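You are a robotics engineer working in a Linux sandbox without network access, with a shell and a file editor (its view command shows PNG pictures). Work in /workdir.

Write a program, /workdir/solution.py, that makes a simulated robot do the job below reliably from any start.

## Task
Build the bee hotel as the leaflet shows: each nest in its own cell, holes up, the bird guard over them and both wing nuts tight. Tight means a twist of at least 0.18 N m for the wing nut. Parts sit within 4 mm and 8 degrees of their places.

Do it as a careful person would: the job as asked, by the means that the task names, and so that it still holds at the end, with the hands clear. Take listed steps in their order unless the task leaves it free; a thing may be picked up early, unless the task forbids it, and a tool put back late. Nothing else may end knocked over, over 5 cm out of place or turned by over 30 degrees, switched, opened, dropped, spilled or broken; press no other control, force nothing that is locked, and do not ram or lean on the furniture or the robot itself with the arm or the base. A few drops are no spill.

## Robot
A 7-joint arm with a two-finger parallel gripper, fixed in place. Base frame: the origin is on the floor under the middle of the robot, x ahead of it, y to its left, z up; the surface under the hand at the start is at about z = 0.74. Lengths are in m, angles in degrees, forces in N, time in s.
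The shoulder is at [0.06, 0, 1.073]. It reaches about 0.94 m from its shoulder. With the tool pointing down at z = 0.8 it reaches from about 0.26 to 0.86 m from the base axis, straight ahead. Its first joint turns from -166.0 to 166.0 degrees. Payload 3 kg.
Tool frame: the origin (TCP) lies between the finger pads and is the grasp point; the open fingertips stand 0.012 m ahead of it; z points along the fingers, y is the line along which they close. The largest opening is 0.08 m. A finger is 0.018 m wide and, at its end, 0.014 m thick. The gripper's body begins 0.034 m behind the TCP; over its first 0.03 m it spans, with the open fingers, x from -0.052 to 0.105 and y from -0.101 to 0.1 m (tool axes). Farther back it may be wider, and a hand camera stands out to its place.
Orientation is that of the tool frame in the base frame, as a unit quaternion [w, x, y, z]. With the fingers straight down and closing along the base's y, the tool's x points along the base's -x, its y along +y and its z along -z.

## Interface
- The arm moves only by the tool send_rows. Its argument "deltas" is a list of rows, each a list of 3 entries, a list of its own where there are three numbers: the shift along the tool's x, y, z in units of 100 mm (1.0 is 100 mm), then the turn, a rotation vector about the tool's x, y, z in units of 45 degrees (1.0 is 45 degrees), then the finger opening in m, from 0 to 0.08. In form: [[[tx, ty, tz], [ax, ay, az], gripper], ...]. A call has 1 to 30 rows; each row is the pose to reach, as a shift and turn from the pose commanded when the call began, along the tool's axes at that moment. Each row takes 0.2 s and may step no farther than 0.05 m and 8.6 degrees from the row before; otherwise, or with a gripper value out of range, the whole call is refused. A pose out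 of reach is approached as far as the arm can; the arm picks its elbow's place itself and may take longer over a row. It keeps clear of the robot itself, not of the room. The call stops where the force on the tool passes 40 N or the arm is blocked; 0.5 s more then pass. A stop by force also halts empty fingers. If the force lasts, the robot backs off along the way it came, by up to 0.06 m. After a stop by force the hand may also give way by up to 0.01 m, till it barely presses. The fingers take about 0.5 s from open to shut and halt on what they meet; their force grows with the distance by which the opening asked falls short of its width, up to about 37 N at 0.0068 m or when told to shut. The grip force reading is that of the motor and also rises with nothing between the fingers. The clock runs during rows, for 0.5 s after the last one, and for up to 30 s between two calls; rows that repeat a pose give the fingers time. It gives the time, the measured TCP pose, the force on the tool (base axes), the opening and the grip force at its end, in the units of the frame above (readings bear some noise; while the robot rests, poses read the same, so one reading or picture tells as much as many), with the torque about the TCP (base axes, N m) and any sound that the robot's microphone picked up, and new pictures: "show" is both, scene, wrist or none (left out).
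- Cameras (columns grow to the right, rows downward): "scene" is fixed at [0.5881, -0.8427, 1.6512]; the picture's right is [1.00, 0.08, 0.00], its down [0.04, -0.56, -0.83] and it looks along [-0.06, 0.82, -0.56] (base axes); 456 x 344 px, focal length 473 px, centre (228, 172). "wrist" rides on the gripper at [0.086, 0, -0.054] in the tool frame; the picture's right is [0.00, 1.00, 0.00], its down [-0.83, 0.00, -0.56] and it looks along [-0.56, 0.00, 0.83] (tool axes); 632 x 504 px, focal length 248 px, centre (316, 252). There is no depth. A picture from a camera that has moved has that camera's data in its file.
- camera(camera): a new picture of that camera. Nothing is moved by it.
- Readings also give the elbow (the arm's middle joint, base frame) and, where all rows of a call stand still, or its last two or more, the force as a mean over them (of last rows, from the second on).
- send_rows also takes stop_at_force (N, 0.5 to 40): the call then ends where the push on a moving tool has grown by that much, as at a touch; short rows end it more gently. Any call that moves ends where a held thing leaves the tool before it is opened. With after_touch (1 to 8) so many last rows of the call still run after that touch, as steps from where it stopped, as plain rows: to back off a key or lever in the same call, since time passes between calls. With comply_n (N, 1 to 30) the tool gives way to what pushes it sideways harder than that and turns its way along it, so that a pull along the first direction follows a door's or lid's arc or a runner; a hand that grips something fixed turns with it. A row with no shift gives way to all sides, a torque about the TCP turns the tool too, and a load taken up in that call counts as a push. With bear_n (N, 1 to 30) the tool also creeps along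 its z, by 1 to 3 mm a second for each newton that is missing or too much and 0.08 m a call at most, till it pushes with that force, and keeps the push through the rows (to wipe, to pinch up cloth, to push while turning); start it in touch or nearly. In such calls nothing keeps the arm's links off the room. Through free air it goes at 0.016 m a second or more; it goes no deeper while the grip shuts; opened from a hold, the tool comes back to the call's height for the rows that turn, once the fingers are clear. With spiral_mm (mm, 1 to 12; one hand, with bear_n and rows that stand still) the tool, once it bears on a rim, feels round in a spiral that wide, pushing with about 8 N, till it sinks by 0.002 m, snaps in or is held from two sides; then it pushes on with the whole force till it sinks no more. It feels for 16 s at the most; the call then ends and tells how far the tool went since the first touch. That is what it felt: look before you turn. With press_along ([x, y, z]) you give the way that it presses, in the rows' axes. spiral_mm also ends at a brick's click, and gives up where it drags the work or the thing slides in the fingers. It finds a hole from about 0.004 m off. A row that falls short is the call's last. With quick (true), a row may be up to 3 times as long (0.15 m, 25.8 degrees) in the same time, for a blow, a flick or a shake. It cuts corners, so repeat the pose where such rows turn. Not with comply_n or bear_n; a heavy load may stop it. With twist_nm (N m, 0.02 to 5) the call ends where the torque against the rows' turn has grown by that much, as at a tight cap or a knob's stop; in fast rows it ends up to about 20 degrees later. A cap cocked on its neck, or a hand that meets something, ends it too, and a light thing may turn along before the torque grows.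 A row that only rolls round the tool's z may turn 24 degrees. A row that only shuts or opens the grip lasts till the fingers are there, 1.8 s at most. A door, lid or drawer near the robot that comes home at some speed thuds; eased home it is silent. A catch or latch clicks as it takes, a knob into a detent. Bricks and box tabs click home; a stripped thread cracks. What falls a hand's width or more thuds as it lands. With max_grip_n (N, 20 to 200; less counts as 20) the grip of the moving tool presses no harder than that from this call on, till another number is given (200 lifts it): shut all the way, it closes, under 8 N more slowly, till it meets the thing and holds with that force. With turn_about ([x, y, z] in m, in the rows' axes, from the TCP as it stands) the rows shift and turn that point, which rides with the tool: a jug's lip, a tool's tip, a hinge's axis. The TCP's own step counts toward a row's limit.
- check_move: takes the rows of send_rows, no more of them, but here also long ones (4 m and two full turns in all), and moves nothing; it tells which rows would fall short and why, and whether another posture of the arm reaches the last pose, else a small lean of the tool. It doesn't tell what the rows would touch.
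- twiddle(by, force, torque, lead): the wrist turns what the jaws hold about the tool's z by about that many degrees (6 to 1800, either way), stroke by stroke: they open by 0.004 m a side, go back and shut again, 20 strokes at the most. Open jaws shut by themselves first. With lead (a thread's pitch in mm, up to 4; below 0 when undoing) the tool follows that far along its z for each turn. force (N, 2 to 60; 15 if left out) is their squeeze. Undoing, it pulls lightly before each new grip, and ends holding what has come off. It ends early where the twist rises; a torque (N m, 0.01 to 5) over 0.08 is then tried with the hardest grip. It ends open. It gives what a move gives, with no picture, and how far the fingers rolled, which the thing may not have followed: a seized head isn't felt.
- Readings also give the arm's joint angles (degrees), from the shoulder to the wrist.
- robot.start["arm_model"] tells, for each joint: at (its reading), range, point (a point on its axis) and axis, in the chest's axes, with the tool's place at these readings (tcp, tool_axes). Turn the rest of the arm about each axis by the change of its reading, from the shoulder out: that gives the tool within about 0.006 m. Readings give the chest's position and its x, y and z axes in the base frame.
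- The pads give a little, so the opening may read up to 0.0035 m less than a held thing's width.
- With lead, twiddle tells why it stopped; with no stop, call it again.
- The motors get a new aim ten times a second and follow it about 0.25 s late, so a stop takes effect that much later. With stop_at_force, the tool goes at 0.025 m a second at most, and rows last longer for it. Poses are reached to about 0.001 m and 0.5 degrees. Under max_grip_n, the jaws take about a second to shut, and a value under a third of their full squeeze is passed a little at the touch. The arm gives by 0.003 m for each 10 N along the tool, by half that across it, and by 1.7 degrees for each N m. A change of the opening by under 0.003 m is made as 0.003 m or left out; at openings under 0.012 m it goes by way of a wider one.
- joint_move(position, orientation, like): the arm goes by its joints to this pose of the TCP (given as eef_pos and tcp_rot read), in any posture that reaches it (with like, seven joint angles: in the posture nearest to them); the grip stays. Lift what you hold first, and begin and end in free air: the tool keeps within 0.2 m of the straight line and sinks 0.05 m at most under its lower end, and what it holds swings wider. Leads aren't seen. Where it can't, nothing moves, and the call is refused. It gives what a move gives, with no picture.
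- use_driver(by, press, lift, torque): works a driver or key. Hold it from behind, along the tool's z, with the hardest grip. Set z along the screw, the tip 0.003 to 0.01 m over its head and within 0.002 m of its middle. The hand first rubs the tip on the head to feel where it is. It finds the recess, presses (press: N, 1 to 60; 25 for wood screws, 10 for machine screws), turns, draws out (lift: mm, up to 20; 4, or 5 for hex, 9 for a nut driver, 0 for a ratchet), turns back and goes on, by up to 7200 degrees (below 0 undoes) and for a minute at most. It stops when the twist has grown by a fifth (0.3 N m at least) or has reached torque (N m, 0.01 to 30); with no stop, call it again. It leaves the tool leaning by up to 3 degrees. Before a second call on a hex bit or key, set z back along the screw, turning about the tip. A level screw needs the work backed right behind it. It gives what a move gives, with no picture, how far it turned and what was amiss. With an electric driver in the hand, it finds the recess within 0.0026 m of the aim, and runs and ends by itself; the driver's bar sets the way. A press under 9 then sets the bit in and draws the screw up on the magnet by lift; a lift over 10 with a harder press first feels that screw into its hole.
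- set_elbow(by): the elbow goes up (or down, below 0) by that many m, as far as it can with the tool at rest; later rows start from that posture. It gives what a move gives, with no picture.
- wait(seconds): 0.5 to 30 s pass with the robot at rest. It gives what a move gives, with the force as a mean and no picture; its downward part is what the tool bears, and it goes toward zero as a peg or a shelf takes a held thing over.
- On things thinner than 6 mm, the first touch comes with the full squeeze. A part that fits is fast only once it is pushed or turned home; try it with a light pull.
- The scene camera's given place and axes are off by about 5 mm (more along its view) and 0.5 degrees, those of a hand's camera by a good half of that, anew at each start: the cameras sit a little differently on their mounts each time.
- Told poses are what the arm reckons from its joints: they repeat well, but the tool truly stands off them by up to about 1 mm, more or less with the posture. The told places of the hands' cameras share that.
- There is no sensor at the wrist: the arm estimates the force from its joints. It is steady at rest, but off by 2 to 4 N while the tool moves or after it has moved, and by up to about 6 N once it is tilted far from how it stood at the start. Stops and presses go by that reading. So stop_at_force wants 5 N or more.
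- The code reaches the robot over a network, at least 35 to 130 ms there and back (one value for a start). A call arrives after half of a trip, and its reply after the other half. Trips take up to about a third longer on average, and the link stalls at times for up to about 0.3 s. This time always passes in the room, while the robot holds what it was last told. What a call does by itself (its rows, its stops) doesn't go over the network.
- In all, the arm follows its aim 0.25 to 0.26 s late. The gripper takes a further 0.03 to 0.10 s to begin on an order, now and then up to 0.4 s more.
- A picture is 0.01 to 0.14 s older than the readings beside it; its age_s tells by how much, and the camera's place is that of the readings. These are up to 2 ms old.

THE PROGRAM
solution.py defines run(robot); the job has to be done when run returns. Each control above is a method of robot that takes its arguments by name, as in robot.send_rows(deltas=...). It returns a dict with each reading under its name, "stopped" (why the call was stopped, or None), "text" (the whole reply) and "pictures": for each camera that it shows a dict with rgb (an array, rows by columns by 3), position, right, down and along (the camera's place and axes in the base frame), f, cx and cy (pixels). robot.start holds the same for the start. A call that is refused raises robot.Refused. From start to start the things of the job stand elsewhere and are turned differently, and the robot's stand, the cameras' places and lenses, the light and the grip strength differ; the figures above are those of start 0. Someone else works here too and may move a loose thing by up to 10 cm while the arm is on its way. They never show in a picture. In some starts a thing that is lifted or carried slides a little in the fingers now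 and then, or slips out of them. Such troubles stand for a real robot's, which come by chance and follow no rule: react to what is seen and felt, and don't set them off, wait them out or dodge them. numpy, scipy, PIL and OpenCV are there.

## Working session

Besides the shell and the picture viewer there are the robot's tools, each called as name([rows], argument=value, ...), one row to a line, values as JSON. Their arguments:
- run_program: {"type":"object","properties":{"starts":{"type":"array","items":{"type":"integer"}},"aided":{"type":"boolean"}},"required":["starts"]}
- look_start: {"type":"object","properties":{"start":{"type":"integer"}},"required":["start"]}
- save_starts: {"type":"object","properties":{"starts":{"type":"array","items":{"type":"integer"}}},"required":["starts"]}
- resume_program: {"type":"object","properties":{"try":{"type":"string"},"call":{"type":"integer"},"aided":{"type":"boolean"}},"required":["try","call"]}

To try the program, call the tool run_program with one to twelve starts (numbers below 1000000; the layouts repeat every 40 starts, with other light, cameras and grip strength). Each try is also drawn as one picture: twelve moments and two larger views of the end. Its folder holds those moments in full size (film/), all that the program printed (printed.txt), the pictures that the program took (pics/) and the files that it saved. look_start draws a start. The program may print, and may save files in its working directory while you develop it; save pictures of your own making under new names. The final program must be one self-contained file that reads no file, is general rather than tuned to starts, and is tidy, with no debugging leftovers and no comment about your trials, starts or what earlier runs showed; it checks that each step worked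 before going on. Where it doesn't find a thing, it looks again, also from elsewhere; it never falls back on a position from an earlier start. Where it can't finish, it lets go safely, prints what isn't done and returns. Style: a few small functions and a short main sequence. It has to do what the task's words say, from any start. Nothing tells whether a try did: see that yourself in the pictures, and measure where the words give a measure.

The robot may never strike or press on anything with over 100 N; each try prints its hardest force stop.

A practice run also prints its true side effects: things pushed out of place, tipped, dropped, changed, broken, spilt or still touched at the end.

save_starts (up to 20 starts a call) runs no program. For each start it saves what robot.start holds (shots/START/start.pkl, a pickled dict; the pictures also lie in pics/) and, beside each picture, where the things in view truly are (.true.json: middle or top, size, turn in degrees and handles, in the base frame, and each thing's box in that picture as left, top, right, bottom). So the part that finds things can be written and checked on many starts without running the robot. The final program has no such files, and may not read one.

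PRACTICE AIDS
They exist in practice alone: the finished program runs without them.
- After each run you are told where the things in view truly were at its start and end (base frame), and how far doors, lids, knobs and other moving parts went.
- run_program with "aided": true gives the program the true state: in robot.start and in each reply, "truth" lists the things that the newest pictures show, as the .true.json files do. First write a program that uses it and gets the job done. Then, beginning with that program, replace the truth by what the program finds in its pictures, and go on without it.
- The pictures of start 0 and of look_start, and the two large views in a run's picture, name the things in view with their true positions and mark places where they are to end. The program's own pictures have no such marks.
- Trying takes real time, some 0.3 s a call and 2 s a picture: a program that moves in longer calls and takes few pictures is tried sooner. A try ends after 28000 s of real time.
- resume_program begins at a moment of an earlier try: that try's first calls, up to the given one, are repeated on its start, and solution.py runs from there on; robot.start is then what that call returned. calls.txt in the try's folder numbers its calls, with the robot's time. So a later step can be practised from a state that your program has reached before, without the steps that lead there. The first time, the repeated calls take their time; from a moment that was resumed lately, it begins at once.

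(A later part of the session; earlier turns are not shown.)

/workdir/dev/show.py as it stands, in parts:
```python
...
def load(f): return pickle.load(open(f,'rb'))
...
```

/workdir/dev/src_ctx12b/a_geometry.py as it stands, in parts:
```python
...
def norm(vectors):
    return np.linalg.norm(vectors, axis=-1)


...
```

run_program(starts=[106,107,108,109,110])

```text
start 106: the program ran to its end; ended at 735 s after 422 calls; force stops 0; side effects: none; picture: runs/058_start106/film.png
truly, at the start (base frame, m): bee hotel case middle [0.495, 0.083, 0.814], turned 87.0 degrees; long divider middle [0.484, -0.194, 0.79], turned -93.0 degrees; short divider middle [0.423, -0.164, 0.79], turned -93.0 degrees; spacer middle [0.383, -0.066, 0.759], turned -176.0 degrees; short divider middle [0.365, -0.161, 0.79], turned -93.0 degrees; spacer middle [0.562, -0.237, 0.762], turned 118.0 degrees; pale nest block middle [0.398, 0.246, 0.785], turned 18.0 degrees; reed bundle middle [0.46, 0.531, 0.785], turned -1.0 degrees; red nest block middle [0.822, 0.336, 0.785], turned 29.0 degrees; grey nest block middle [0.454, 0.404, 0.785], turned 52.0 degrees; brown nest block middle [0.568, 0.282, 0.785], turned -149.0 degrees; reed bundle middle [0.33, 0.144, 0.785], turned -149.0 degrees; nest log middle [0.485, 0.304, 0.785], turned -163.0 degrees; bird guard middle [0.612, -0.191, 0.748], turned -97.0 degrees; wing nut middle [0.416, -0.319, 0.772], turned -93.0 degrees; wing nut middle [0.358, -0.317, 0.772], turned -93.0 degrees
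truly, at the end (base frame, m): bee hotel case middle [0.495, 0.083, 0.814], turned 87.0 degrees; long divider middle [0.53, 0.081, 0.788], turned -93.0 degrees; short divider middle [0.531, 0.11, 0.788], turned 177.0 degrees; short divider middle [0.529, 0.052, 0.788], turned 177.0 degrees; spacer middle [0.468, 0.084, 0.842], turned 165.0 degrees; pale nest block middle [0.499, 0.024, 0.798], turned -2.0 degrees; reed bundle middle [0.5, 0.081, 0.798], turned -78.0 degrees; red nest block middle [0.504, 0.141, 0.798], turned 87.0 degrees; grey nest block middle [0.556, 0.022, 0.798], turned 87.0 degrees; brown nest block middle [0.56, 0.08, 0.798], turned -3.0 degrees; reed bundle middle [0.562, 0.138, 0.798], turned -168.0 degrees; nest log middle [0.435, 0.085, 0.798], turned 113.0 degrees; bird guard middle [0.53, 0.081, 0.869], turned -93.0 degrees; wing nut middle [0.469, 0.084, 0.888], turned -123.0 degrees; wing nut middle [0.591, 0.078, 0.888], turned -118.0 degrees; divider board middle [0.42, -0.222, 0.754], turned -93.0 degrees
The bee hotel is built and both wing nuts are tight.

start 107: the program ran to its end; ended at 802 s after 479 calls; force stops 0; side effects: none; picture: runs/058_start107/film.png
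truly, at the start (base frame, m): bee hotel case middle [0.288, 0.451, 0.814], turned 146.0 degrees; long divider middle [0.512, 0.249, 0.79], turned -38.0 degrees; short divider middle [0.452, 0.217, 0.79], turned -38.0 degrees; spacer middle [0.568, 0.415, 0.762], turned 6.0 degrees; short divider middle [0.416, 0.171, 0.79], turned -38.0 degrees; spacer middle [0.686, 0.29, 0.746], turned 47.0 degrees; pale nest block middle [0.459, 0.612, 0.785], turned 46.0 degrees; reed bundle middle [0.28, 0.694, 0.785], turned 154.0 degrees; red nest block middle [0.178, 0.71, 0.785], turned 131.0 degrees; grey nest block middle [0.122, 0.66, 0.785], turned 73.0 degrees; brown nest block middle [0.081, 0.567, 0.785], turned -164.0 degrees; reed bundle middle [0.016, 0.65, 0.785], turned 145.0 degrees; nest log middle [0.054, 0.773, 0.785], turned 105.0 degrees; bird guard middle [0.598, 0.382, 0.748], turned -44.0 degrees; wing nut middle [0.575, 0.121, 0.772], turned -38.0 degrees; wing nut middle [0.539, 0.075, 0.772], turned -38.0 degrees
truly, at the end (base frame, m): bee hotel case middle [0.288, 0.451, 0.814], turned 146.0 degrees; long divider middle [0.308, 0.48, 0.788], turned -34.0 degrees; short divider middle [0.284, 0.496, 0.788], turned -125.0 degrees; short divider middle [0.332, 0.463, 0.788], turned -124.0 degrees; spacer middle [0.274, 0.43, 0.842], turned -42.0 degrees; pale nest block middle [0.341, 0.423, 0.798], turned 56.0 degrees; reed bundle middle [0.277, 0.535, 0.798], turned 150.0 degrees; red nest block middle [0.244, 0.488, 0.798], turned -125.0 degrees; grey nest block middle [0.373, 0.471, 0.798], turned 56.0 degrees; brown nest block middle [0.325, 0.504, 0.798], turned -34.0 degrees; reed bundle middle [0.291, 0.455, 0.798], turned 96.0 degrees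; nest log middle [0.256, 0.402, 0.798], turned 66.0 degrees; bird guard middle [0.308, 0.48, 0.869], turned -34.0 degrees; wing nut middle [0.342, 0.53, 0.888], turned -83.0 degrees; wing nut middle [0.274, 0.429, 0.888], turned -78.0 degrees; divider board middle [0.497, 0.181, 0.754], turned -38.0 degrees
The bee hotel is built and both wing nuts are tight.

start 108: the program ran to its end; ended at 904 s after 547 calls; force stops 0; side effects: none; picture: runs/058_start108/film.png
truly, at the start (base frame, m): bee hotel case middle [0.366, 0.545, 0.814], turned 43.0 degrees; long divider middle [0.519, 0.336, 0.79], turned -49.0 degrees; short divider middle [0.454, 0.317, 0.79], turned -49.0 degrees; spacer middle [0.579, 0.052, 0.759], turned 164.0 degrees; short divider middle [0.411, 0.279, 0.79], turned -49.0 degrees; spacer middle [0.541, 0.418, 0.759], turned 147.0 degrees; pale nest block middle [0.201, 0.463, 0.785], turned -127.0 degrees; reed bundle middle [0.075, 0.53, 0.785], turned -2.0 degrees; red nest block middle [0.311, 0.841, 0.785], turned -44.0 degrees; grey nest block middle [0.207, 0.814, 0.785], turned 28.0 degrees; brown nest block middle [0.061, 0.679, 0.785], turned 158.0 degrees; reed bundle middle [0.251, 0.398, 0.785], turned -125.0 degrees; nest log middle [0.223, 0.709, 0.785], turned 74.0 degrees; bird guard middle [0.746, 0.376, 0.748], turned -9.0 degrees; wing nut middle [0.557, 0.199, 0.772], turned -49.0 degrees; wing nut middle [0.513, 0.161, 0.772], turned -49.0 degrees
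truly, at the end (base frame, m): bee hotel case middle [0.367, 0.545, 0.814], turned 43.0 degrees; long divider middle [0.392, 0.519, 0.788], turned -137.0 degrees; short divider middle [0.412, 0.539, 0.788], turned -47.0 degrees; spacer middle [0.349, 0.563, 0.842], turned -154.0 degrees; short divider middle [0.37, 0.5, 0.788], turned -47.0 degrees; spacer middle [0.433, 0.474, 0.842], turned 170.0 degrees; pale nest block middle [0.329, 0.501, 0.798], turned 133.0 degrees; reed bundle middle [0.37, 0.541, 0.798], turned -154.0 degrees; red nest block middle [0.414, 0.579, 0.798], turned 44.0 degrees; grey nest block middle [0.37, 0.459, 0.798], turned 43.0 degrees; brown nest block middle [0.411, 0.498, 0.798], turned 133.0 degrees; reed bundle middle [0.454, 0.537, 0.798], turned -126.0 degrees; nest log middle [0.328, 0.587, 0.798], turned 64.0 degrees; bird guard middle [0.391, 0.519, 0.869], turned 43.0 degrees; wing nut middle [0.349, 0.564, 0.888], turned -168.0 degrees; wing nut middle [0.433, 0.475, 0.888], turned -173.0 degrees
The bee hotel is built and both wing nuts are tight.

start 109: the program ran to its end; ended at 791 s after 430 calls; force stops 0; side effects: none; picture: runs/058_start109/film.png
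truly, at the start (base frame, m): bee hotel case middle [0.576, 0.097, 0.814], turned 86.0 degrees; long divider middle [0.429, -0.227, 0.79], turned -91.0 degrees; short divider middle [0.368, -0.198, 0.79], turned -91.0 degrees; spacer middle [0.376, -0.077, 0.759], turned -174.0 degrees; short divider middle [0.31, -0.197, 0.79], turned -91.0 degrees; spacer middle [0.458, -0.375, 0.759], turned 68.0 degrees; pale nest block middle [0.397, 0.189, 0.785], turned 112.0 degrees; reed bundle middle [0.324, 0.47, 0.785], turned 124.0 degrees; red nest block middle [0.524, 0.336, 0.785], turned 153.0 degrees; grey nest block middle [0.389, 0.375, 0.785], turned -122.0 degrees; brown nest block middle [0.645, 0.366, 0.785], turned 160.0 degrees; reed bundle middle [0.322, 0.092, 0.785], turned -55.0 degrees; nest log middle [0.618, 0.521, 0.785], turned 67.0 degrees; bird guard middle [0.616, -0.288, 0.748], turned -39.0 degrees; wing nut middle [0.366, -0.354, 0.772], turned -91.0 degrees; wing nut middle [0.308, -0.353, 0.772], turned -91.0 degrees
truly, at the end (base frame, m): bee hotel case middle [0.576, 0.097, 0.814], turned 86.0 degrees; long divider middle [0.612, 0.094, 0.788], turned -94.0 degrees; short divider middle [0.614, 0.123, 0.788], turned 176.0 degrees; spacer middle [0.55, 0.099, 0.842], turned -148.0 degrees; short divider middle [0.61, 0.065, 0.788], turned -4.0 degrees; pale nest block middle [0.579, 0.038, 0.798], turned 85.0 degrees; reed bundle middle [0.581, 0.096, 0.798], turned 45.0 degrees; red nest block middle [0.588, 0.154, 0.798], turned 176.0 degrees; grey nest block middle [0.635, 0.033, 0.798], turned -94.0 degrees; brown nest block middle [0.641, 0.093, 0.798], turned -94.0 degrees; reed bundle middle [0.644, 0.15, 0.798], turned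 -75.0 degrees; nest log middle [0.518, 0.102, 0.798], turned 7.0 degrees; bird guard middle [0.612, 0.094, 0.869], turned -94.0 degrees; wing nut middle [0.672, 0.09, 0.888], turned 52.0 degrees; wing nut middle [0.55, 0.099, 0.888], turned 59.0 degrees; leaflet middle [0.836, 0.112, 0.873], turned -88.0 degrees
The bee hotel is built and both wing nuts are tight.

start 110: the program ran to its end; ended at 873 s after 478 calls; force stops 0; side effects: none; picture: runs/058_start110/film.png
truly, at the start (base frame, m): bee hotel case middle [0.639, 0.266, 0.814], turned -134.0 degrees; long divider middle [0.744, 0.042, 0.79], turned -39.0 degrees; short divider middle [0.683, 0.011, 0.79], turned -39.0 degrees; spacer middle [0.842, 0.043, 0.759], turned -167.0 degrees; short divider middle [0.647, -0.034, 0.79], turned -39.0 degrees; spacer middle [0.788, -0.214, 0.759], turned -157.0 degrees; pale nest block middle [0.486, 0.094, 0.785], turned 37.0 degrees; reed bundle middle [0.3, 0.39, 0.785], turned -147.0 degrees; red nest block middle [0.203, 0.449, 0.785], turned -144.0 degrees; grey nest block middle [0.534, 0.599, 0.785], turned -175.0 degrees; brown nest block middle [0.212, 0.584, 0.785], turned 6.0 degrees; reed bundle middle [0.493, 0.358, 0.785], turned 32.0 degrees; nest log middle [0.567, 0.478, 0.785], turned -118.0 degrees; bird guard middle [0.865, 0.124, 0.748], turned 136.0 degrees; wing nut middle [0.805, -0.086, 0.772], turned -39.0 degrees; wing nut middle [0.769, -0.131, 0.772], turned -39.0 degrees
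truly, at the end (base frame, m): bee hotel case middle [0.639, 0.266, 0.814], turned -134.0 degrees; long divider middle [0.613, 0.29, 0.788], turned 46.0 degrees; short divider middle [0.634, 0.311, 0.788], turned 136.0 degrees; spacer middle [0.57, 0.333, 0.842], turned -169.0 degrees; short divider middle [0.594, 0.269, 0.788], turned 136.0 degrees; spacer middle [0.657, 0.248, 0.842], turned -127.0 degrees; pale nest block middle [0.675, 0.311, 0.798], turned 46.0 degrees; reed bundle middle [0.635, 0.271, 0.798], turned -145.0 degrees; red nest block middle [0.594, 0.229, 0.798], turned 136.0 degrees; grey nest block middle [0.632, 0.352, 0.798], turned 136.0 degrees; brown nest block middle [0.593, 0.31, 0.798], turned -134.0 degrees; reed bundle middle [0.552, 0.268, 0.798], turned 4.0 degrees; nest log middle [0.682, 0.224, 0.798], turned -102.0 degrees; bird guard middle [0.613, 0.29, 0.869], turned -134.0 degrees; wing nut middle [0.57, 0.333, 0.888], turned 5.0 degrees; wing nut middle [0.657, 0.248, 0.888], turned 24.0 degrees
The bee hotel is built and both wing nuts are tight.
```

```bash
cd /workdir; awk 'length>130 {print length": "$0}' solution.py; cat runs/058_*/printed.txt
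```

```text
131:             floor = support(thing.middle, self.besides(thing)) if thing.kind in (SPACER, NUT) else TABLE - 2 * (thing.kind is REED)
The bee hotel is built and both wing nuts are tight.
The bee hotel is built and both wing nuts are tight.
The bee hotel is built and both wing nuts are tight.
The bee hotel is built and both wing nuts are tight.
The bee hotel is built and both wing nuts are tight.
```

run_program(starts=[111,112,113,114,115])

```text
start 111: the program ran to its end; ended at 779 s after 436 calls; force stops 0; side effects: none; picture: runs/059_start111/film.png
truly, at the start (base frame, m): bee hotel case middle [0.494, 0.486, 0.814], turned 34.0 degrees; long divider middle [0.599, 0.246, 0.79], turned -47.0 degrees; short divider middle [0.534, 0.225, 0.79], turned -47.0 degrees; spacer middle [0.751, 0.164, 0.759], turned 53.0 degrees; short divider middle [0.492, 0.186, 0.79], turned -47.0 degrees; spacer middle [0.625, 0.418, 0.746], turned -128.0 degrees; pale nest block middle [0.281, 0.383, 0.785], turned 141.0 degrees; reed bundle middle [0.437, 0.687, 0.785], turned 10.0 degrees; red nest block middle [0.15, 0.548, 0.785], turned 68.0 degrees; grey nest block middle [0.265, 0.507, 0.785], turned -6.0 degrees; brown nest block middle [0.324, 0.735, 0.785], turned -150.0 degrees; reed bundle middle [0.343, 0.305, 0.785], turned 89.0 degrees; nest log middle [0.18, 0.646, 0.785], turned -175.0 degrees; bird guard middle [0.716, 0.323, 0.748], turned -34.0 degrees; wing nut middle [0.64, 0.11, 0.772], turned -47.0 degrees; wing nut middle [0.598, 0.071, 0.772], turned -47.0 degrees
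truly, at the end (base frame, m): bee hotel case middle [0.494, 0.486, 0.814], turned 34.0 degrees; long divider middle [0.514, 0.456, 0.788], turned -146.0 degrees; short divider middle [0.489, 0.44, 0.788], turned -56.0 degrees; spacer middle [0.548, 0.406, 0.842], turned 72.0 degrees; short divider middle [0.537, 0.473, 0.788], turned -55.0 degrees; spacer middle [0.479, 0.507, 0.842], turned 71.0 degrees; pale nest block middle [0.448, 0.448, 0.798], turned 34.0 degrees; reed bundle middle [0.578, 0.465, 0.798], turned -1.0 degrees; red nest block middle [0.545, 0.512, 0.798], turned -55.0 degrees; grey nest block middle [0.482, 0.399, 0.798], turned 35.0 degrees; brown nest block middle [0.529, 0.432, 0.798], turned -145.0 degrees; reed bundle middle [0.495, 0.48, 0.798], turned -27.0 degrees; nest log middle [0.461, 0.533, 0.798], turned 159.0 degrees; bird guard middle [0.514, 0.457, 0.869], turned 34.0 degrees; wing nut middle [0.548, 0.406, 0.888], turned -174.0 degrees; wing nut middle [0.479, 0.507, 0.888], turned 178.0 degrees
The bee hotel is built and both wing nuts are tight.

start 112: the program ran to its end; ended at 769 s after 443 calls; force stops 0; side effects: none; picture: runs/059_start112/film.png
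truly, at the start (base frame, m): bee hotel case middle [0.474, 0.403, 0.814], turned -45.0 degrees; long divider middle [0.608, 0.171, 0.79], turned -42.0 degrees; short divider middle [0.546, 0.143, 0.79], turned -42.0 degrees; spacer middle [0.334, 0.278, 0.759], turned -158.0 degrees; short divider middle [0.508, 0.099, 0.79], turned -42.0 degrees; spacer middle [0.808, 0.215, 0.759], turned 77.0 degrees; pale nest block middle [0.355, 0.526, 0.785], turned -114.0 degrees; reed bundle middle [0.126, 0.52, 0.785], turned -102.0 degrees; red nest block middle [0.264, 0.604, 0.785], turned -53.0 degrees; grey nest block middle [0.257, 0.806, 0.785], turned -10.0 degrees; brown nest block middle [0.427, 0.602, 0.785], turned 123.0 degrees; reed bundle middle [0.225, 0.408, 0.785], turned -143.0 degrees; nest log middle [0.347, 0.67, 0.785], turned 29.0 degrees; bird guard middle [0.73, 0.3, 0.748], turned 130.0 degrees; wing nut middle [0.663, 0.039, 0.772], turned -42.0 degrees; wing nut middle [0.625, -0.004, 0.772], turned -42.0 degrees
truly, at the end (base frame, m): bee hotel case middle [0.474, 0.403, 0.814], turned -45.0 degrees; long divider middle [0.449, 0.378, 0.788], turned -45.0 degrees; short divider middle [0.47, 0.358, 0.788], turned -135.0 degrees; spacer middle [0.405, 0.336, 0.842], turned -143.0 degrees; short divider middle [0.428, 0.399, 0.788], turned -135.0 degrees; spacer middle [0.492, 0.421, 0.842], turned 109.0 degrees; pale nest block middle [0.427, 0.439, 0.798], turned -135.0 degrees; reed bundle middle [0.468, 0.316, 0.798], turned -178.0 degrees; red nest block middle [0.51, 0.358, 0.798], turned -45.0 degrees; grey nest block middle [0.388, 0.398, 0.798], turned 45.0 degrees; brown nest block middle [0.429, 0.357, 0.798], turned 45.0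 degrees; reed bundle middle [0.47, 0.398, 0.798], turned -68.0 degrees; nest log middle [0.514, 0.444, 0.798], turned -2.0 degrees; bird guard middle [0.449, 0.379, 0.869], turned 135.0 degrees; wing nut middle [0.492, 0.421, 0.888], turned -82.0 degrees; wing nut middle [0.405, 0.335, 0.888], turned 108.0 degrees
The bee hotel is built and both wing nuts are tight.

start 113: the program ran to its end; ended at 796 s after 476 calls; force stops 0; side effects: none; picture: runs/059_start113/film.png
truly, at the start (base frame, m): bee hotel case middle [0.39, 0.512, 0.814], turned 136.0 degrees; long divider middle [0.486, 0.271, 0.79], turned -45.0 degrees; short divider middle [0.422, 0.246, 0.79], turned -45.0 degrees; spacer middle [0.395, 0.235, 0.774], turned 139.0 degrees; short divider middle [0.381, 0.205, 0.79], turned -45.0 degrees; spacer middle [0.653, 0.404, 0.762], turned -1.0 degrees; pale nest block middle [0.095, 0.635, 0.785], turned 163.0 degrees; reed bundle middle [0.269, 0.758, 0.785], turned 93.0 degrees; red nest block middle [0.121, 0.462, 0.785], turned 53.0 degrees; grey nest block middle [0.152, 0.774, 0.785], turned -127.0 degrees; brown nest block middle [0.178, 0.675, 0.785], turned -115.0 degrees; reed bundle middle [0.038, 0.755, 0.785], turned 93.0 degrees; nest log middle [0.296, 0.372, 0.785], turned 150.0 degrees; bird guard middle [0.683, 0.41, 0.748], turned -137.0 degrees; wing nut middle [0.533, 0.137, 0.772], turned -45.0 degrees; wing nut middle [0.492, 0.095, 0.772], turned -45.0 degrees
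truly, at the end (base frame, m): bee hotel case middle [0.39, 0.512, 0.814], turned 136.0 degrees; long divider middle [0.415, 0.537, 0.788], turned -44.0 degrees; short divider middle [0.394, 0.558, 0.788], turned -134.0 degrees; short divider middle [0.436, 0.518, 0.788], turned -134.0 degrees; spacer middle [0.373, 0.494, 0.842], turned 23.0 degrees; pale nest block middle [0.437, 0.478, 0.798], turned 136.0 degrees; reed bundle middle [0.392, 0.597, 0.798], turned 80.0 degrees; red nest block middle [0.353, 0.556, 0.798], turned 46.0 degrees; grey nest block middle [0.476, 0.519, 0.798], turned -134.0 degrees; brown nest block middle [0.436, 0.559, 0.798], turned -43.0 degrees; reed bundle middle [0.394, 0.515, 0.798], turned 35.0 degrees; nest log middle [0.349, 0.471, 0.798], turned 121.0 degrees; bird guard middle [0.414, 0.538, 0.869], turned 136.0 degrees; wing nut middle [0.373, 0.493, 0.888], turned -69.0 degrees; wing nut middle [0.457, 0.582, 0.888], turned -70.0 degrees; leaflet middle [0.537, 0.727, 0.873], turned -40.0 degrees
The bee hotel is built and both wing nuts are tight.

start 114: the program ran to its end; ended at 745 s after 440 calls; force stops 0; side effects: none; picture: runs/059_start114/film.png
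truly, at the start (base frame, m): bee hotel case middle [0.415, 0.351, 0.814], turned -35.0 degrees; long divider middle [0.585, 0.103, 0.79], turned -45.0 degrees; short divider middle [0.522, 0.079, 0.79], turned -45.0 degrees; spacer middle [0.583, 0.305, 0.759], turned -4.0 degrees; short divider middle [0.481, 0.038, 0.79], turned -45.0 degrees; spacer middle [0.649, 0.22, 0.762], turned 169.0 degrees; pale nest block middle [0.303, 0.206, 0.785], turned -27.0 degrees; reed bundle middle [0.199, 0.583, 0.785], turned -138.0 degrees; red nest block middle [0.323, 0.658, 0.785], turned -120.0 degrees; grey nest block middle [0.145, 0.496, 0.785], turned 96.0 degrees; brown nest block middle [0.2, 0.693, 0.785], turned 30.0 degrees; reed bundle middle [0.498, 0.515, 0.785], turned -133.0 degrees; nest log middle [0.22, 0.424, 0.785], turned 18.0 degrees; bird guard middle [0.713, 0.194, 0.748], turned -52.0 degrees; wing nut middle [0.633, -0.031, 0.772], turned -45.0 degrees; wing nut middle [0.592, -0.072, 0.772], turned -45.0 degrees
truly, at the end (base frame, m): bee hotel case middle [0.414, 0.351, 0.814], turned -35.0 degrees; long divider middle [0.394, 0.322, 0.788], turned -35.0 degrees; short divider middle [0.418, 0.305, 0.788], turned -125.0 degrees; spacer middle [0.36, 0.271, 0.842], turned -56.0 degrees; short divider middle [0.371, 0.338, 0.788], turned 55.0 degrees; spacer middle [0.429, 0.372, 0.842], turned -165.0 degrees; pale nest block middle [0.363, 0.378, 0.798], turned 55.0 degrees; reed bundle middle [0.411, 0.346, 0.798], turned -54.0 degrees; red nest block middle [0.457, 0.312, 0.798], turned -125.0 degrees; grey nest block middle [0.331, 0.33, 0.798], turned 145.0 degrees; brown nest block middle [0.377, 0.298, 0.798], turned -35.0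 degrees; reed bundle middle [0.425, 0.265, 0.798], turned -138.0 degrees; nest log middle [0.448, 0.397, 0.798], turned -7.0 degrees; bird guard middle [0.394, 0.322, 0.869], turned -35.0 degrees; wing nut middle [0.429, 0.372, 0.888], turned 120.0 degrees; wing nut middle [0.359, 0.272, 0.888], turned 105.0 degrees
The bee hotel is built and both wing nuts are tight.

start 115: the program ran to its end; ended at 820 s after 493 calls; force stops 0; side effects: none; picture: runs/059_start115/film.png
truly, at the start (base frame, m): bee hotel case middle [0.447, 0.559, 0.814], turned -46.0 degrees; long divider middle [0.547, 0.282, 0.79], turned -43.0 degrees; short divider middle [0.484, 0.257, 0.79], turned -43.0 degrees; spacer middle [0.663, 0.069, 0.759], turned 163.0 degrees; short divider middle [0.444, 0.214, 0.79], turned -43.0 degrees; spacer middle [0.567, 0.346, 0.759], turned -161.0 degrees; pale nest block middle [0.24, 0.433, 0.785], turned 118.0 degrees; reed bundle middle [0.156, 0.52, 0.785], turned 3.0 degrees; red nest block middle [0.269, 0.604, 0.785], turned 50.0 degrees; grey nest block middle [0.341, 0.794, 0.785], turned -52.0 degrees; brown nest block middle [0.333, 0.679, 0.785], turned 161.0 degrees; reed bundle middle [0.216, 0.778, 0.785], turned -128.0 degrees; nest log middle [0.175, 0.702, 0.785], turned -76.0 degrees; bird guard middle [0.803, 0.368, 0.748], turned -142.0 degrees; wing nut middle [0.598, 0.15, 0.772], turned -43.0 degrees; wing nut middle [0.558, 0.107, 0.772], turned -43.0 degrees
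truly, at the end (base frame, m): bee hotel case middle [0.447, 0.559, 0.814], turned -46.0 degrees; long divider middle [0.422, 0.535, 0.788], turned -46.0 degrees; short divider middle [0.402, 0.556, 0.788], turned -136.0 degrees; spacer middle [0.378, 0.492, 0.842], turned -150.0 degrees; short divider middle [0.442, 0.514, 0.788], turned -136.0 degrees; pale nest block middle [0.402, 0.595, 0.798], turned 134.0 degrees; reed bundle middle [0.443, 0.473, 0.798], turned -29.0 degrees; red nest block middle [0.483, 0.513, 0.798], turned 134.0 degrees; grey nest block middle [0.361, 0.555, 0.798], turned 44.0 degrees; brown nest block middle [0.4, 0.515, 0.798], turned 44.0 degrees; reed bundle middle [0.444, 0.554, 0.798], turned -53.0 degrees; nest log middle [0.488, 0.599, 0.798], turned -131.0 degrees; bird guard middle [0.423, 0.535, 0.869], turned 134.0 degrees; wing nut middle [0.378, 0.492, 0.888], turned -75.0 degrees; wing nut middle [0.465, 0.577, 0.888], turned -85.0 degrees; leaflet middle [0.628, 0.702, 0.873], turned -46.0 degrees
The bee hotel is built and both wing nuts are tight.
```

```bash
cd /workdir; cat > /tmp/final.py <<'E'
import numpy as np
# x y yaw of: case | then kind x y yaw, copied from the told end states
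D={106:"495 83 87|L 530 81 -93|S 531 110 177|S 529 52 177|sp 468 84 0|pale 499 24 -2|reed 500 81 0|red 504 141 87|grey 556 22 87|brown 560 80 -3|reed 562 138 0|log 435 85 0|G 530 81 -93|n 469 84 0|n 591 78 0",
107:"288 451 146|L 308 480 -34|S 284 496 -125|S 332 463 -124|sp 274 430 0|pale 341 423 56|reed 277 535 0|red 244 488 -125|grey 373 471 56|brown 325 504 -34|reed 291 455 0|log 256 402 0|G 308 480 -34|n 342 530 0|n 274 429 0",
108:"367 545 43|L 392 519 -137|S 412 539 -47|sp 349 563 0|S 370 500 -47|sp 433 474 0|pale 329 501 133|reed 370 541 0|red 414 579 44|grey 370 459 43|brown 411 498 133|reed 454 537 0|log 328 587 0|G 391 519 43|n 349 564 0|n 433 475 0",
109:"576 97 86|L 612 94 -94|S 614 123 176|sp 550 99 0|S 610 65 -4|pale 579 38 85|reed 581 96 0|red 588 154 176|grey 635 33 -94|brown 641 93 -94|reed 644 150 0|log 518 102 0|G 612 94 -94|n 672 90 0|n 550 99 0",
110:"639 266 -134|L 613 290 46|S 634 311 136|sp 570 333 0|S 594 269 136|sp 657 248 0|pale 675 311 46|reed 635 271 0|red 594 229 136|grey 632 352 136|brown 593 310 -134|reed 552 268 0|log 682 224 0|G 613 290 -134|n 570 333 0|n 657 248 0",
111:"494 486 34|L 514 456 -146|S 489 440 -56|sp 548 406 0|S 537 473 -55|sp 479 507 0|pale 448 448 34|reed 578 465 0|red 545 512 -55|grey 482 399 35|brown 529 432 -145|reed 495 480 0|log 461 533 0|G 514 457 34|n 548 406 0|n 479 507 0",
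112:"474 403 -45|L 449 378 -45|S 470 358 -135|sp 405 336 0|S 428 399 -135|sp 492 421 0|pale 427 439 -135|reed 468 316 0|red 510 358 -45|grey 388 398 45|brown 429 357 45|reed 470 398 0|log 514 444 0|G 449 379 135|n 492 421 0|n 405 335 0",
113:"390 512 136|L 415 537 -44|S 394 558 -134|S 436 518 -134|sp 373 494 0|pale 437 478 136|reed 392 597 0|red 353 556 46|grey 476 519 -134|brown 436 559 -43|reed 394 515 0|log 349 471 0|G 414 538 136|n 373 493 0|n 457 582 0",
114:"414 351 -35|L 394 322 -35|S 418 305 -125|sp 360 271 0|S 371 338 55|sp 429 372 0|pale 363 378 55|reed 411 346 0|red 457 312 -125|grey 331 330 145|brown 377 298 -35|reed 425 265 0|log 448 397 0|G 394 322 -35|n 429 372 0|n 359 272 0",
115:"447 559 -46|L 422 535 -46|S 402 556 -136|sp 378 492 0|S 442 514 -136|pale 402 595 134|reed 443 473 0|red 483 513 134|grey 361 555 44|brown 400 515 44|reed 444 554 0|log 488 599 0|G 423 535 134|n 378 492 0|n 465 577 0"}
P=dict(L=[(0,0)],S=[(-29,0),(29,0)],sp=[(0,-61),(0,61)],n=[(0,-61),(0,61)],G=[(0,0)],log=[(0,93.5)],reed=[(0,29),(58,-29)],pale=[(-58,29)],red=[(58,29)],brown=[(0,-29)],grey=[(-58,-29)])
for s,t in D.items():
    c,*ps=t.split('|'); x,y,a=map(float,c.split()); r=np.radians(a); R=np.array([[np.cos(r),-np.sin(r)],[np.sin(r),np.cos(r)]]); o=np.array([x,y])-R@[0,35.4]; E=[];A=[]
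    for p in ps:
        k,*v=p.split(); v=np.array(v,float); q=R.T@(v[:2]-o); E.append((min(np.linalg.norm(q-w) for w in P[k]),k))
        if k in('L','S','G','pale','red','grey','brown'): A.append(abs((v[2]-a+45)%90-45))
    print(s,'worst offset %.1f mm (%s)'%max(E),'worst turn',max(A))
E
python /tmp/final.py; python - <<'E'
import cv2,numpy as np,glob
ims=[]
for d in sorted(glob.glob('/workdir/runs/05[89]_*')):
    L=[l.split() for l in open(d+'/calls.txt')]; cams=[int(l[0]) for l in L if l[-1]=='camera']
    print(d[-3:],len(L),'calls',len(cams),'pictures',{l[-1] for l in L}-{'camera','send_rows','wait'})
    im=cv2.imread(d+'/film.png'); ims.append(cv2.putText(cv2.resize(cv2.imread(sorted(glob.glob(d+'/pics/*_wrist.png'))[-2])[20:400,100:532],(400,352)),d[-3:],(5,25),0,0.8,(0,255,255),2))
cv2.imwrite('/workdir/view/a.png',np.vstack([np.hstack((ims+[ims[0]*0]*2)[i:i+4]) for i in (0,4,8)]))
E
```

```text
106 worst offset 2.2 mm (log) worst turn 1.0
107 worst offset 2.1 mm (reed) worst turn 1.0
108 worst offset 1.6 mm (grey) worst turn 1.0
109 worst offset 2.0 mm (grey) worst turn 1.0
110 worst offset 2.0 mm (log) worst turn 0.0
111 worst offset 2.7 mm (reed) worst turn 1.0
112 worst offset 1.5 mm (reed) worst turn 0.0
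113 worst offset 1.9 mm (reed) worst turn 1.0
114 worst offset 2.1 mm (grey) worst turn 0.0
115 worst offset 2.1 mm (reed) worst turn 0.0
106 422 calls 92 pictures set()
107 479 calls 97 pictures set()
108 547 calls 125 pictures {'set_elbow'}
109 430 calls 91 pictures set()
110 478 calls 103 pictures set()
111 436 calls 94 pictures set()
112 443 calls 100 pictures set()
113 476 calls 105 pictures set()
114 440 calls 92 pictures set()
115 493 calls 103 pictures set()
```

View /workdir/view/a.png

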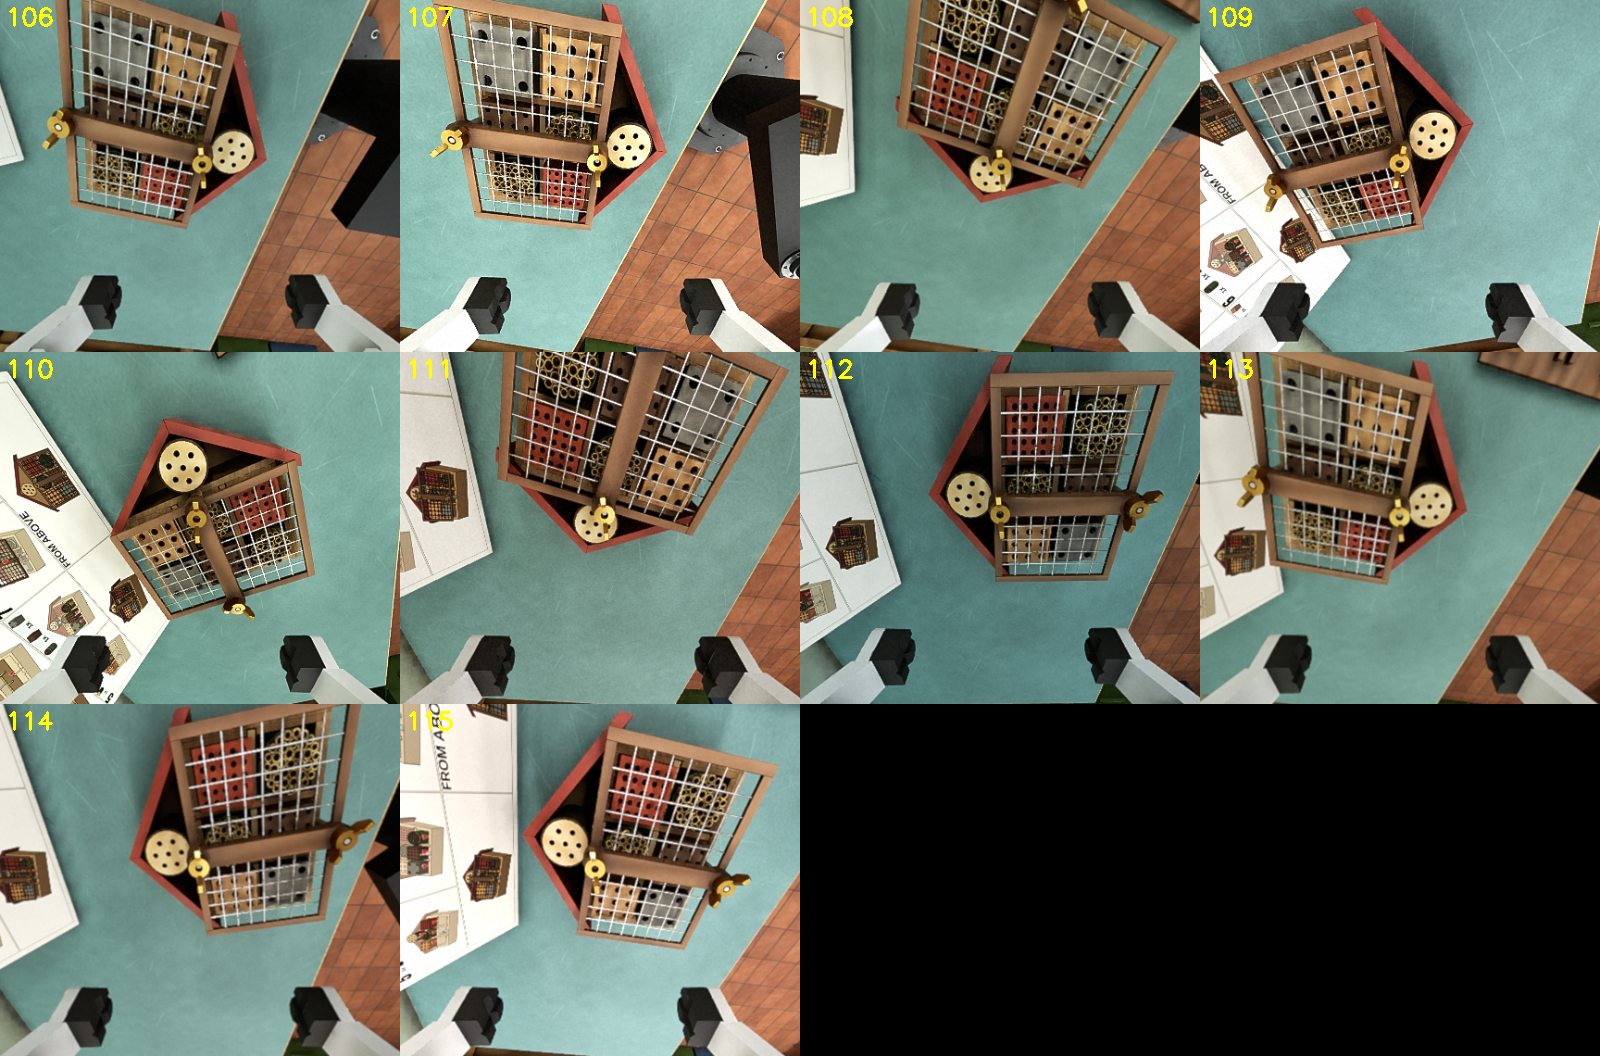

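```bash
cd /workdir; python - <<'E'
import cv2,numpy as np,glob,json
rows=[]
for d in sorted(glob.glob('/workdir/runs/05[89]_*')):
    F=sorted(glob.glob(d+'/pics/*_wrist.png')); P=[json.load(open(f[:-4]+'.json')) for f in F]
    z=np.array([p['position'][2] for p in P]); hi=(z>1.062)&(z<1.16); i=13; out=[]
    while i<len(F)-2:
        pts=[np.array(p['position']) for p in P[i:i+3]]
        if hi[i:i+3].all() and abs(z[i:i+3]-1.08).max()<0.03 and max(np.linalg.norm(a-pts[0]) for a in pts)<0.25 and np.dot(P[i]['right'],P[i+1]['right'])<0.6:
            out.append(int(F[i].split('/')[-1][:3]))
            r=[cv2.putText(cv2.resize(cv2.imread(f)[:440,40:590],(250,200),interpolation=cv2.INTER_AREA),d[-3:]+':'+f.split('/')[-1][:3],(5,20),0,0.6,(0,255,255),2) for f in (F[i-2],F[i-1],F[i])]
            rows.append(np.hstack(r)); i+=3
        else: i+=1
    print(d[-3:],out)
if len(rows)%2: rows.append(rows[0]*0)
cv2.imwrite('view/a.png',np.vstack([np.hstack(rows[i:i+2]) for i in range(0,len(rows),2)]))
E
diff <(cat runs/059_start115/solution.py) solution.py && diff runs/058_start106/solution.py solution.py && echo same; grep -n "open(\|pickle\|truth\|print(" solution.py
```

```text
106 []
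107 []
108 []
109 []
110 []
111 []
112 []
113 []
114 []
115 []
same
1673:    print(f"Not finished: {trouble}. Not built in: {', '.join(left) or 'nothing'}.")
1684:        print("The bee hotel is built and both wing nuts are tight.")Traceback (most recent call last):
  File "<stdin>", line 15, in <module>
    return _nx.concatenate(arrs, 0, dtype=dtype, casting=casting)
           ~~~~~~~~~~~~~~~^^^^^^^^^^^^^^^^^^^^^^^^^^^^^^^^^^^^^^^
ValueError: need at least one array to concatenate
```

View /workdir/view/a.png

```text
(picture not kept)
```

```bash
cd /workdir; python - <<'E'
import cv2,numpy as np,glob,json
for r,ns in (('056_start105',(321,323,325,328,331)),('056_start102',(581,583,585)),('056_start103',(206,208,211))):
    print([(n,np.round(json.load(open(f'runs/{r}/pics/{n}_wrist.json'))['position'],2).tolist()) for n in ns])
rows=[]
for d in sorted(glob.glob('/workdir/runs/05[89]_*'))+['/workdir/runs/056_start102']:
    F=sorted(glob.glob(d+'/pics/*_wrist.png')); P=[json.load(open(f[:-4]+'.json')) for f in F]; i=13; out=[]
    while i<len(F)-2:
        Q=P[i:i+3]
        T=[]
        for p in Q:
            ray=np.array(p['along'])-0.2*np.array(p['down']); T.append(np.array(p['position'])+ray*(0.785-p['position'][2])/ray[2])
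        if all(p['position'][2]>0.98 for p in Q) and max(np.linalg.norm(t-T[0]) for t in T)<0.012:
            out.append(int(F[i].split('/')[-1][:3]))
            if '056' not in d: rows.append(np.hstack([cv2.putText(cv2.resize(cv2.imread(f)[:440,40:590],(250,200),interpolation=cv2.INTER_AREA),d[-3:]+':'+f.split('/')[-1][:3],(5,20),0,0.6,(0,255,255),2) for f in (F[i-2],F[i-1],F[i])]))
            i+=3
        else: i+=1
    print(d[-3:],out)
if len(rows)%2: rows.append(rows[0]*0)
cv2.imwrite('view/c.png',np.vstack([np.hstack(rows[i:i+2]) for i in range(0,len(rows),2)]))
E
```

```text
[(321, [0.44, 0.34, 1.06]), (323, [0.49, 0.31, 1.06]), (325, [0.64, 0.38, 1.06]), (328, [0.7, -0.02, 0.95]), (331, [0.71, -0.01, 0.87])]
[(581, [0.37, -0.34, 1.06]), (583, [0.21, -0.39, 1.06]), (585, [0.25, -0.55, 1.06])]
[(206, [0.24, 0.38, 1.06]), (208, [0.34, 0.25, 1.06]), (211, [0.47, 0.34, 1.06])]
106 [108, 268]
107 [150]
108 [146, 169, 311, 369, 375]
109 [109, 130, 265]
110 [283, 314]
111 []
112 [225]
113 [89, 317]
114 [146, 189]
115 [146, 251]
102 [106, 163, 278, 348, 581, 594]
```

View /workdir/view/c.png

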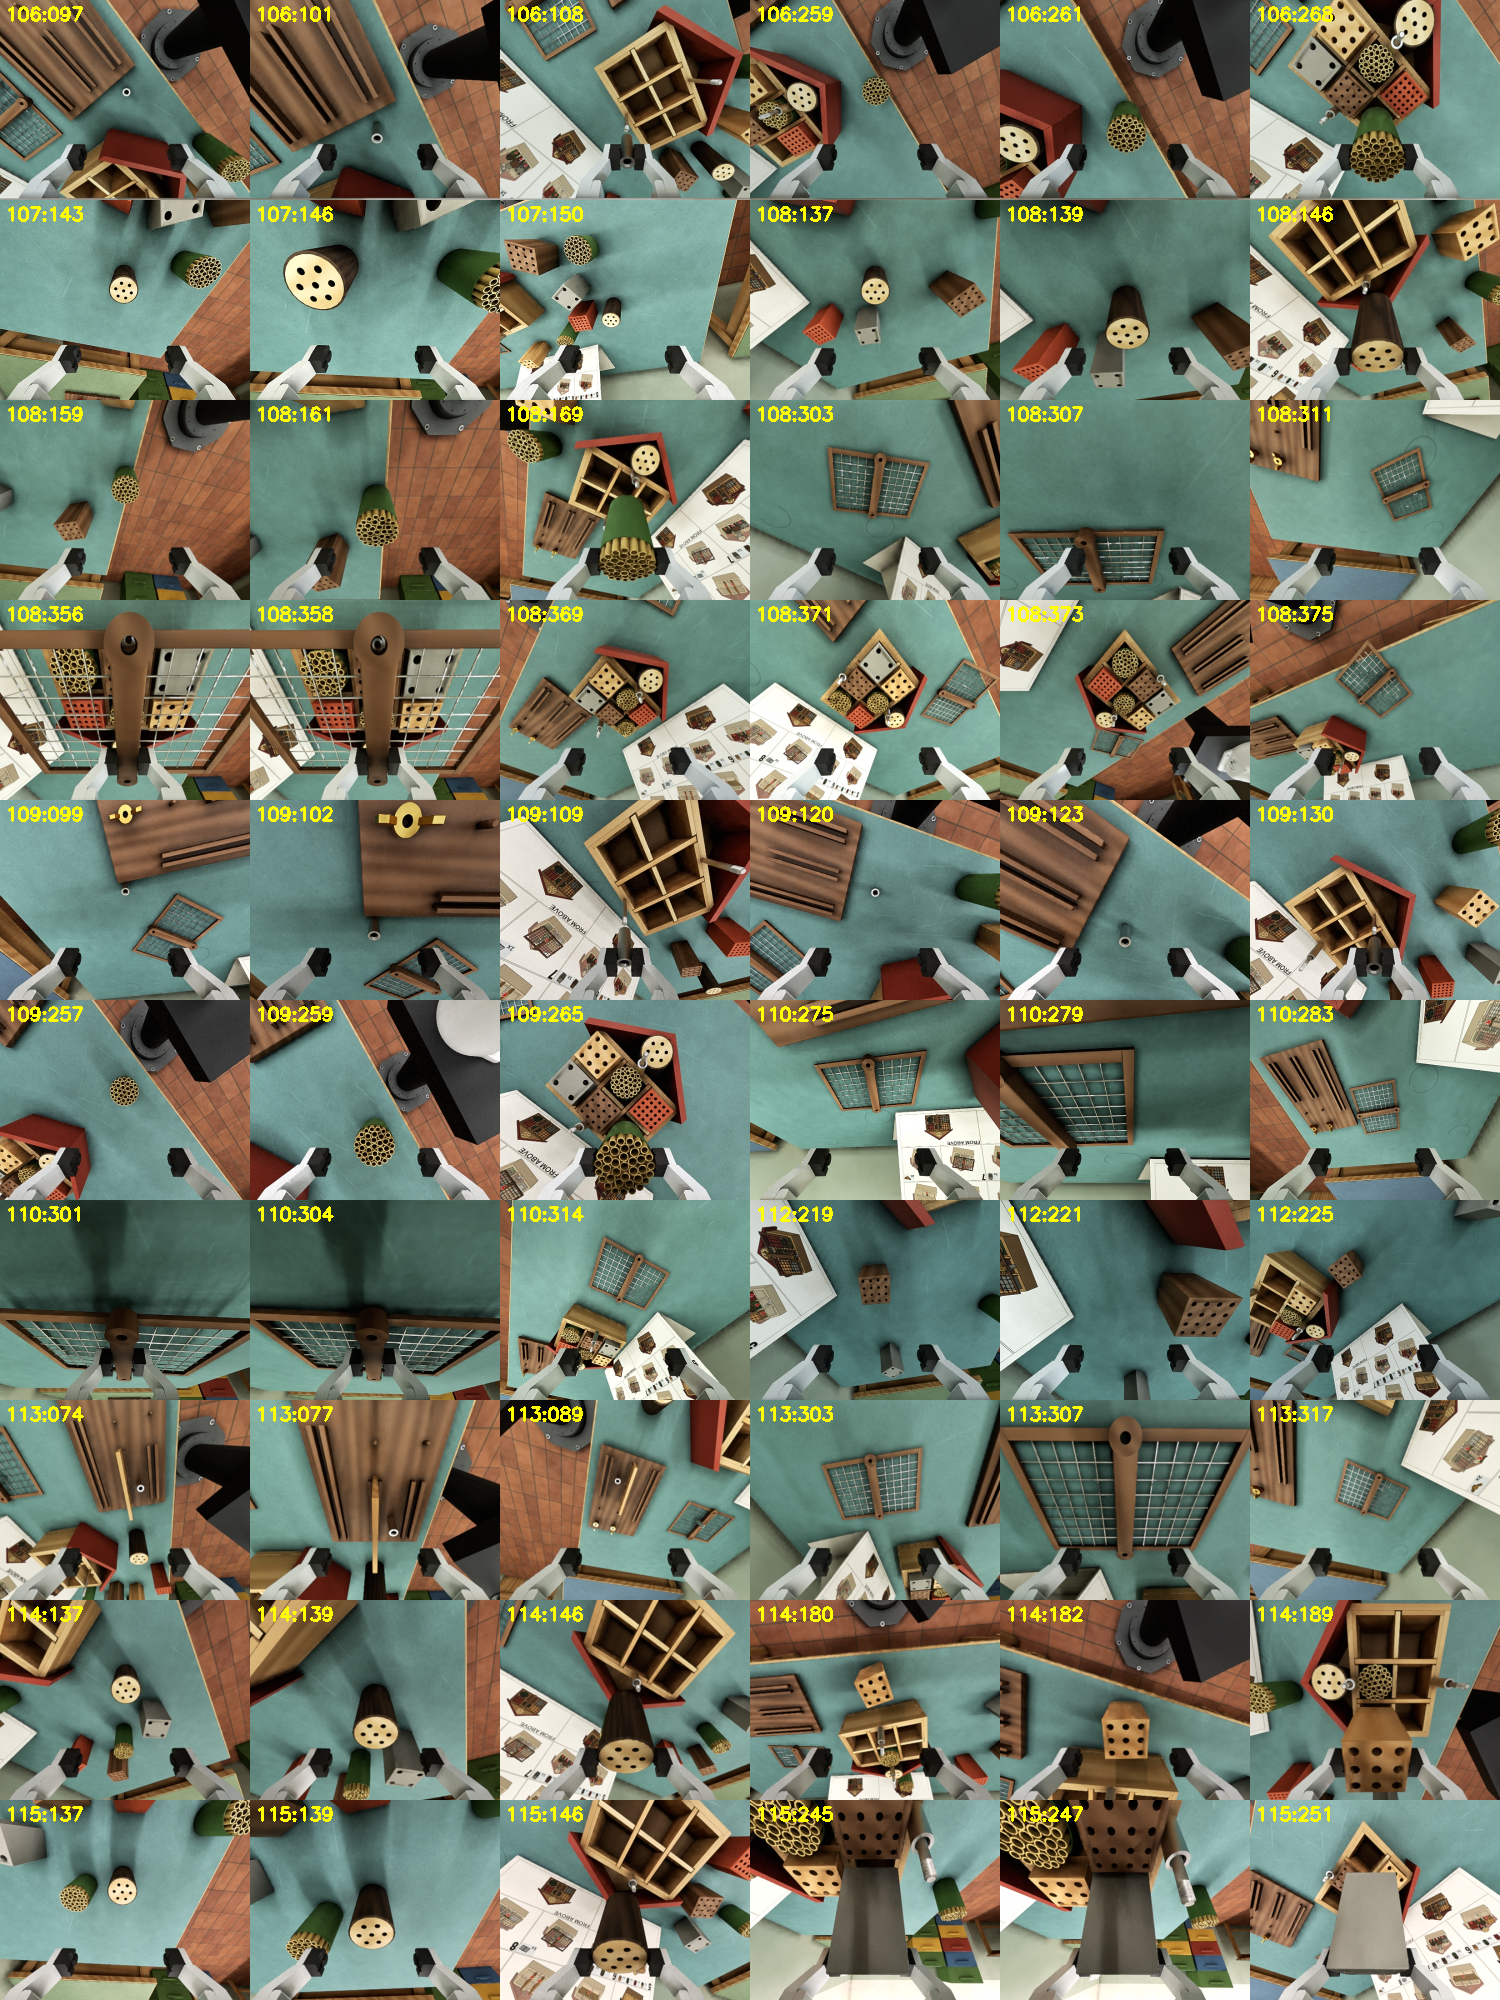

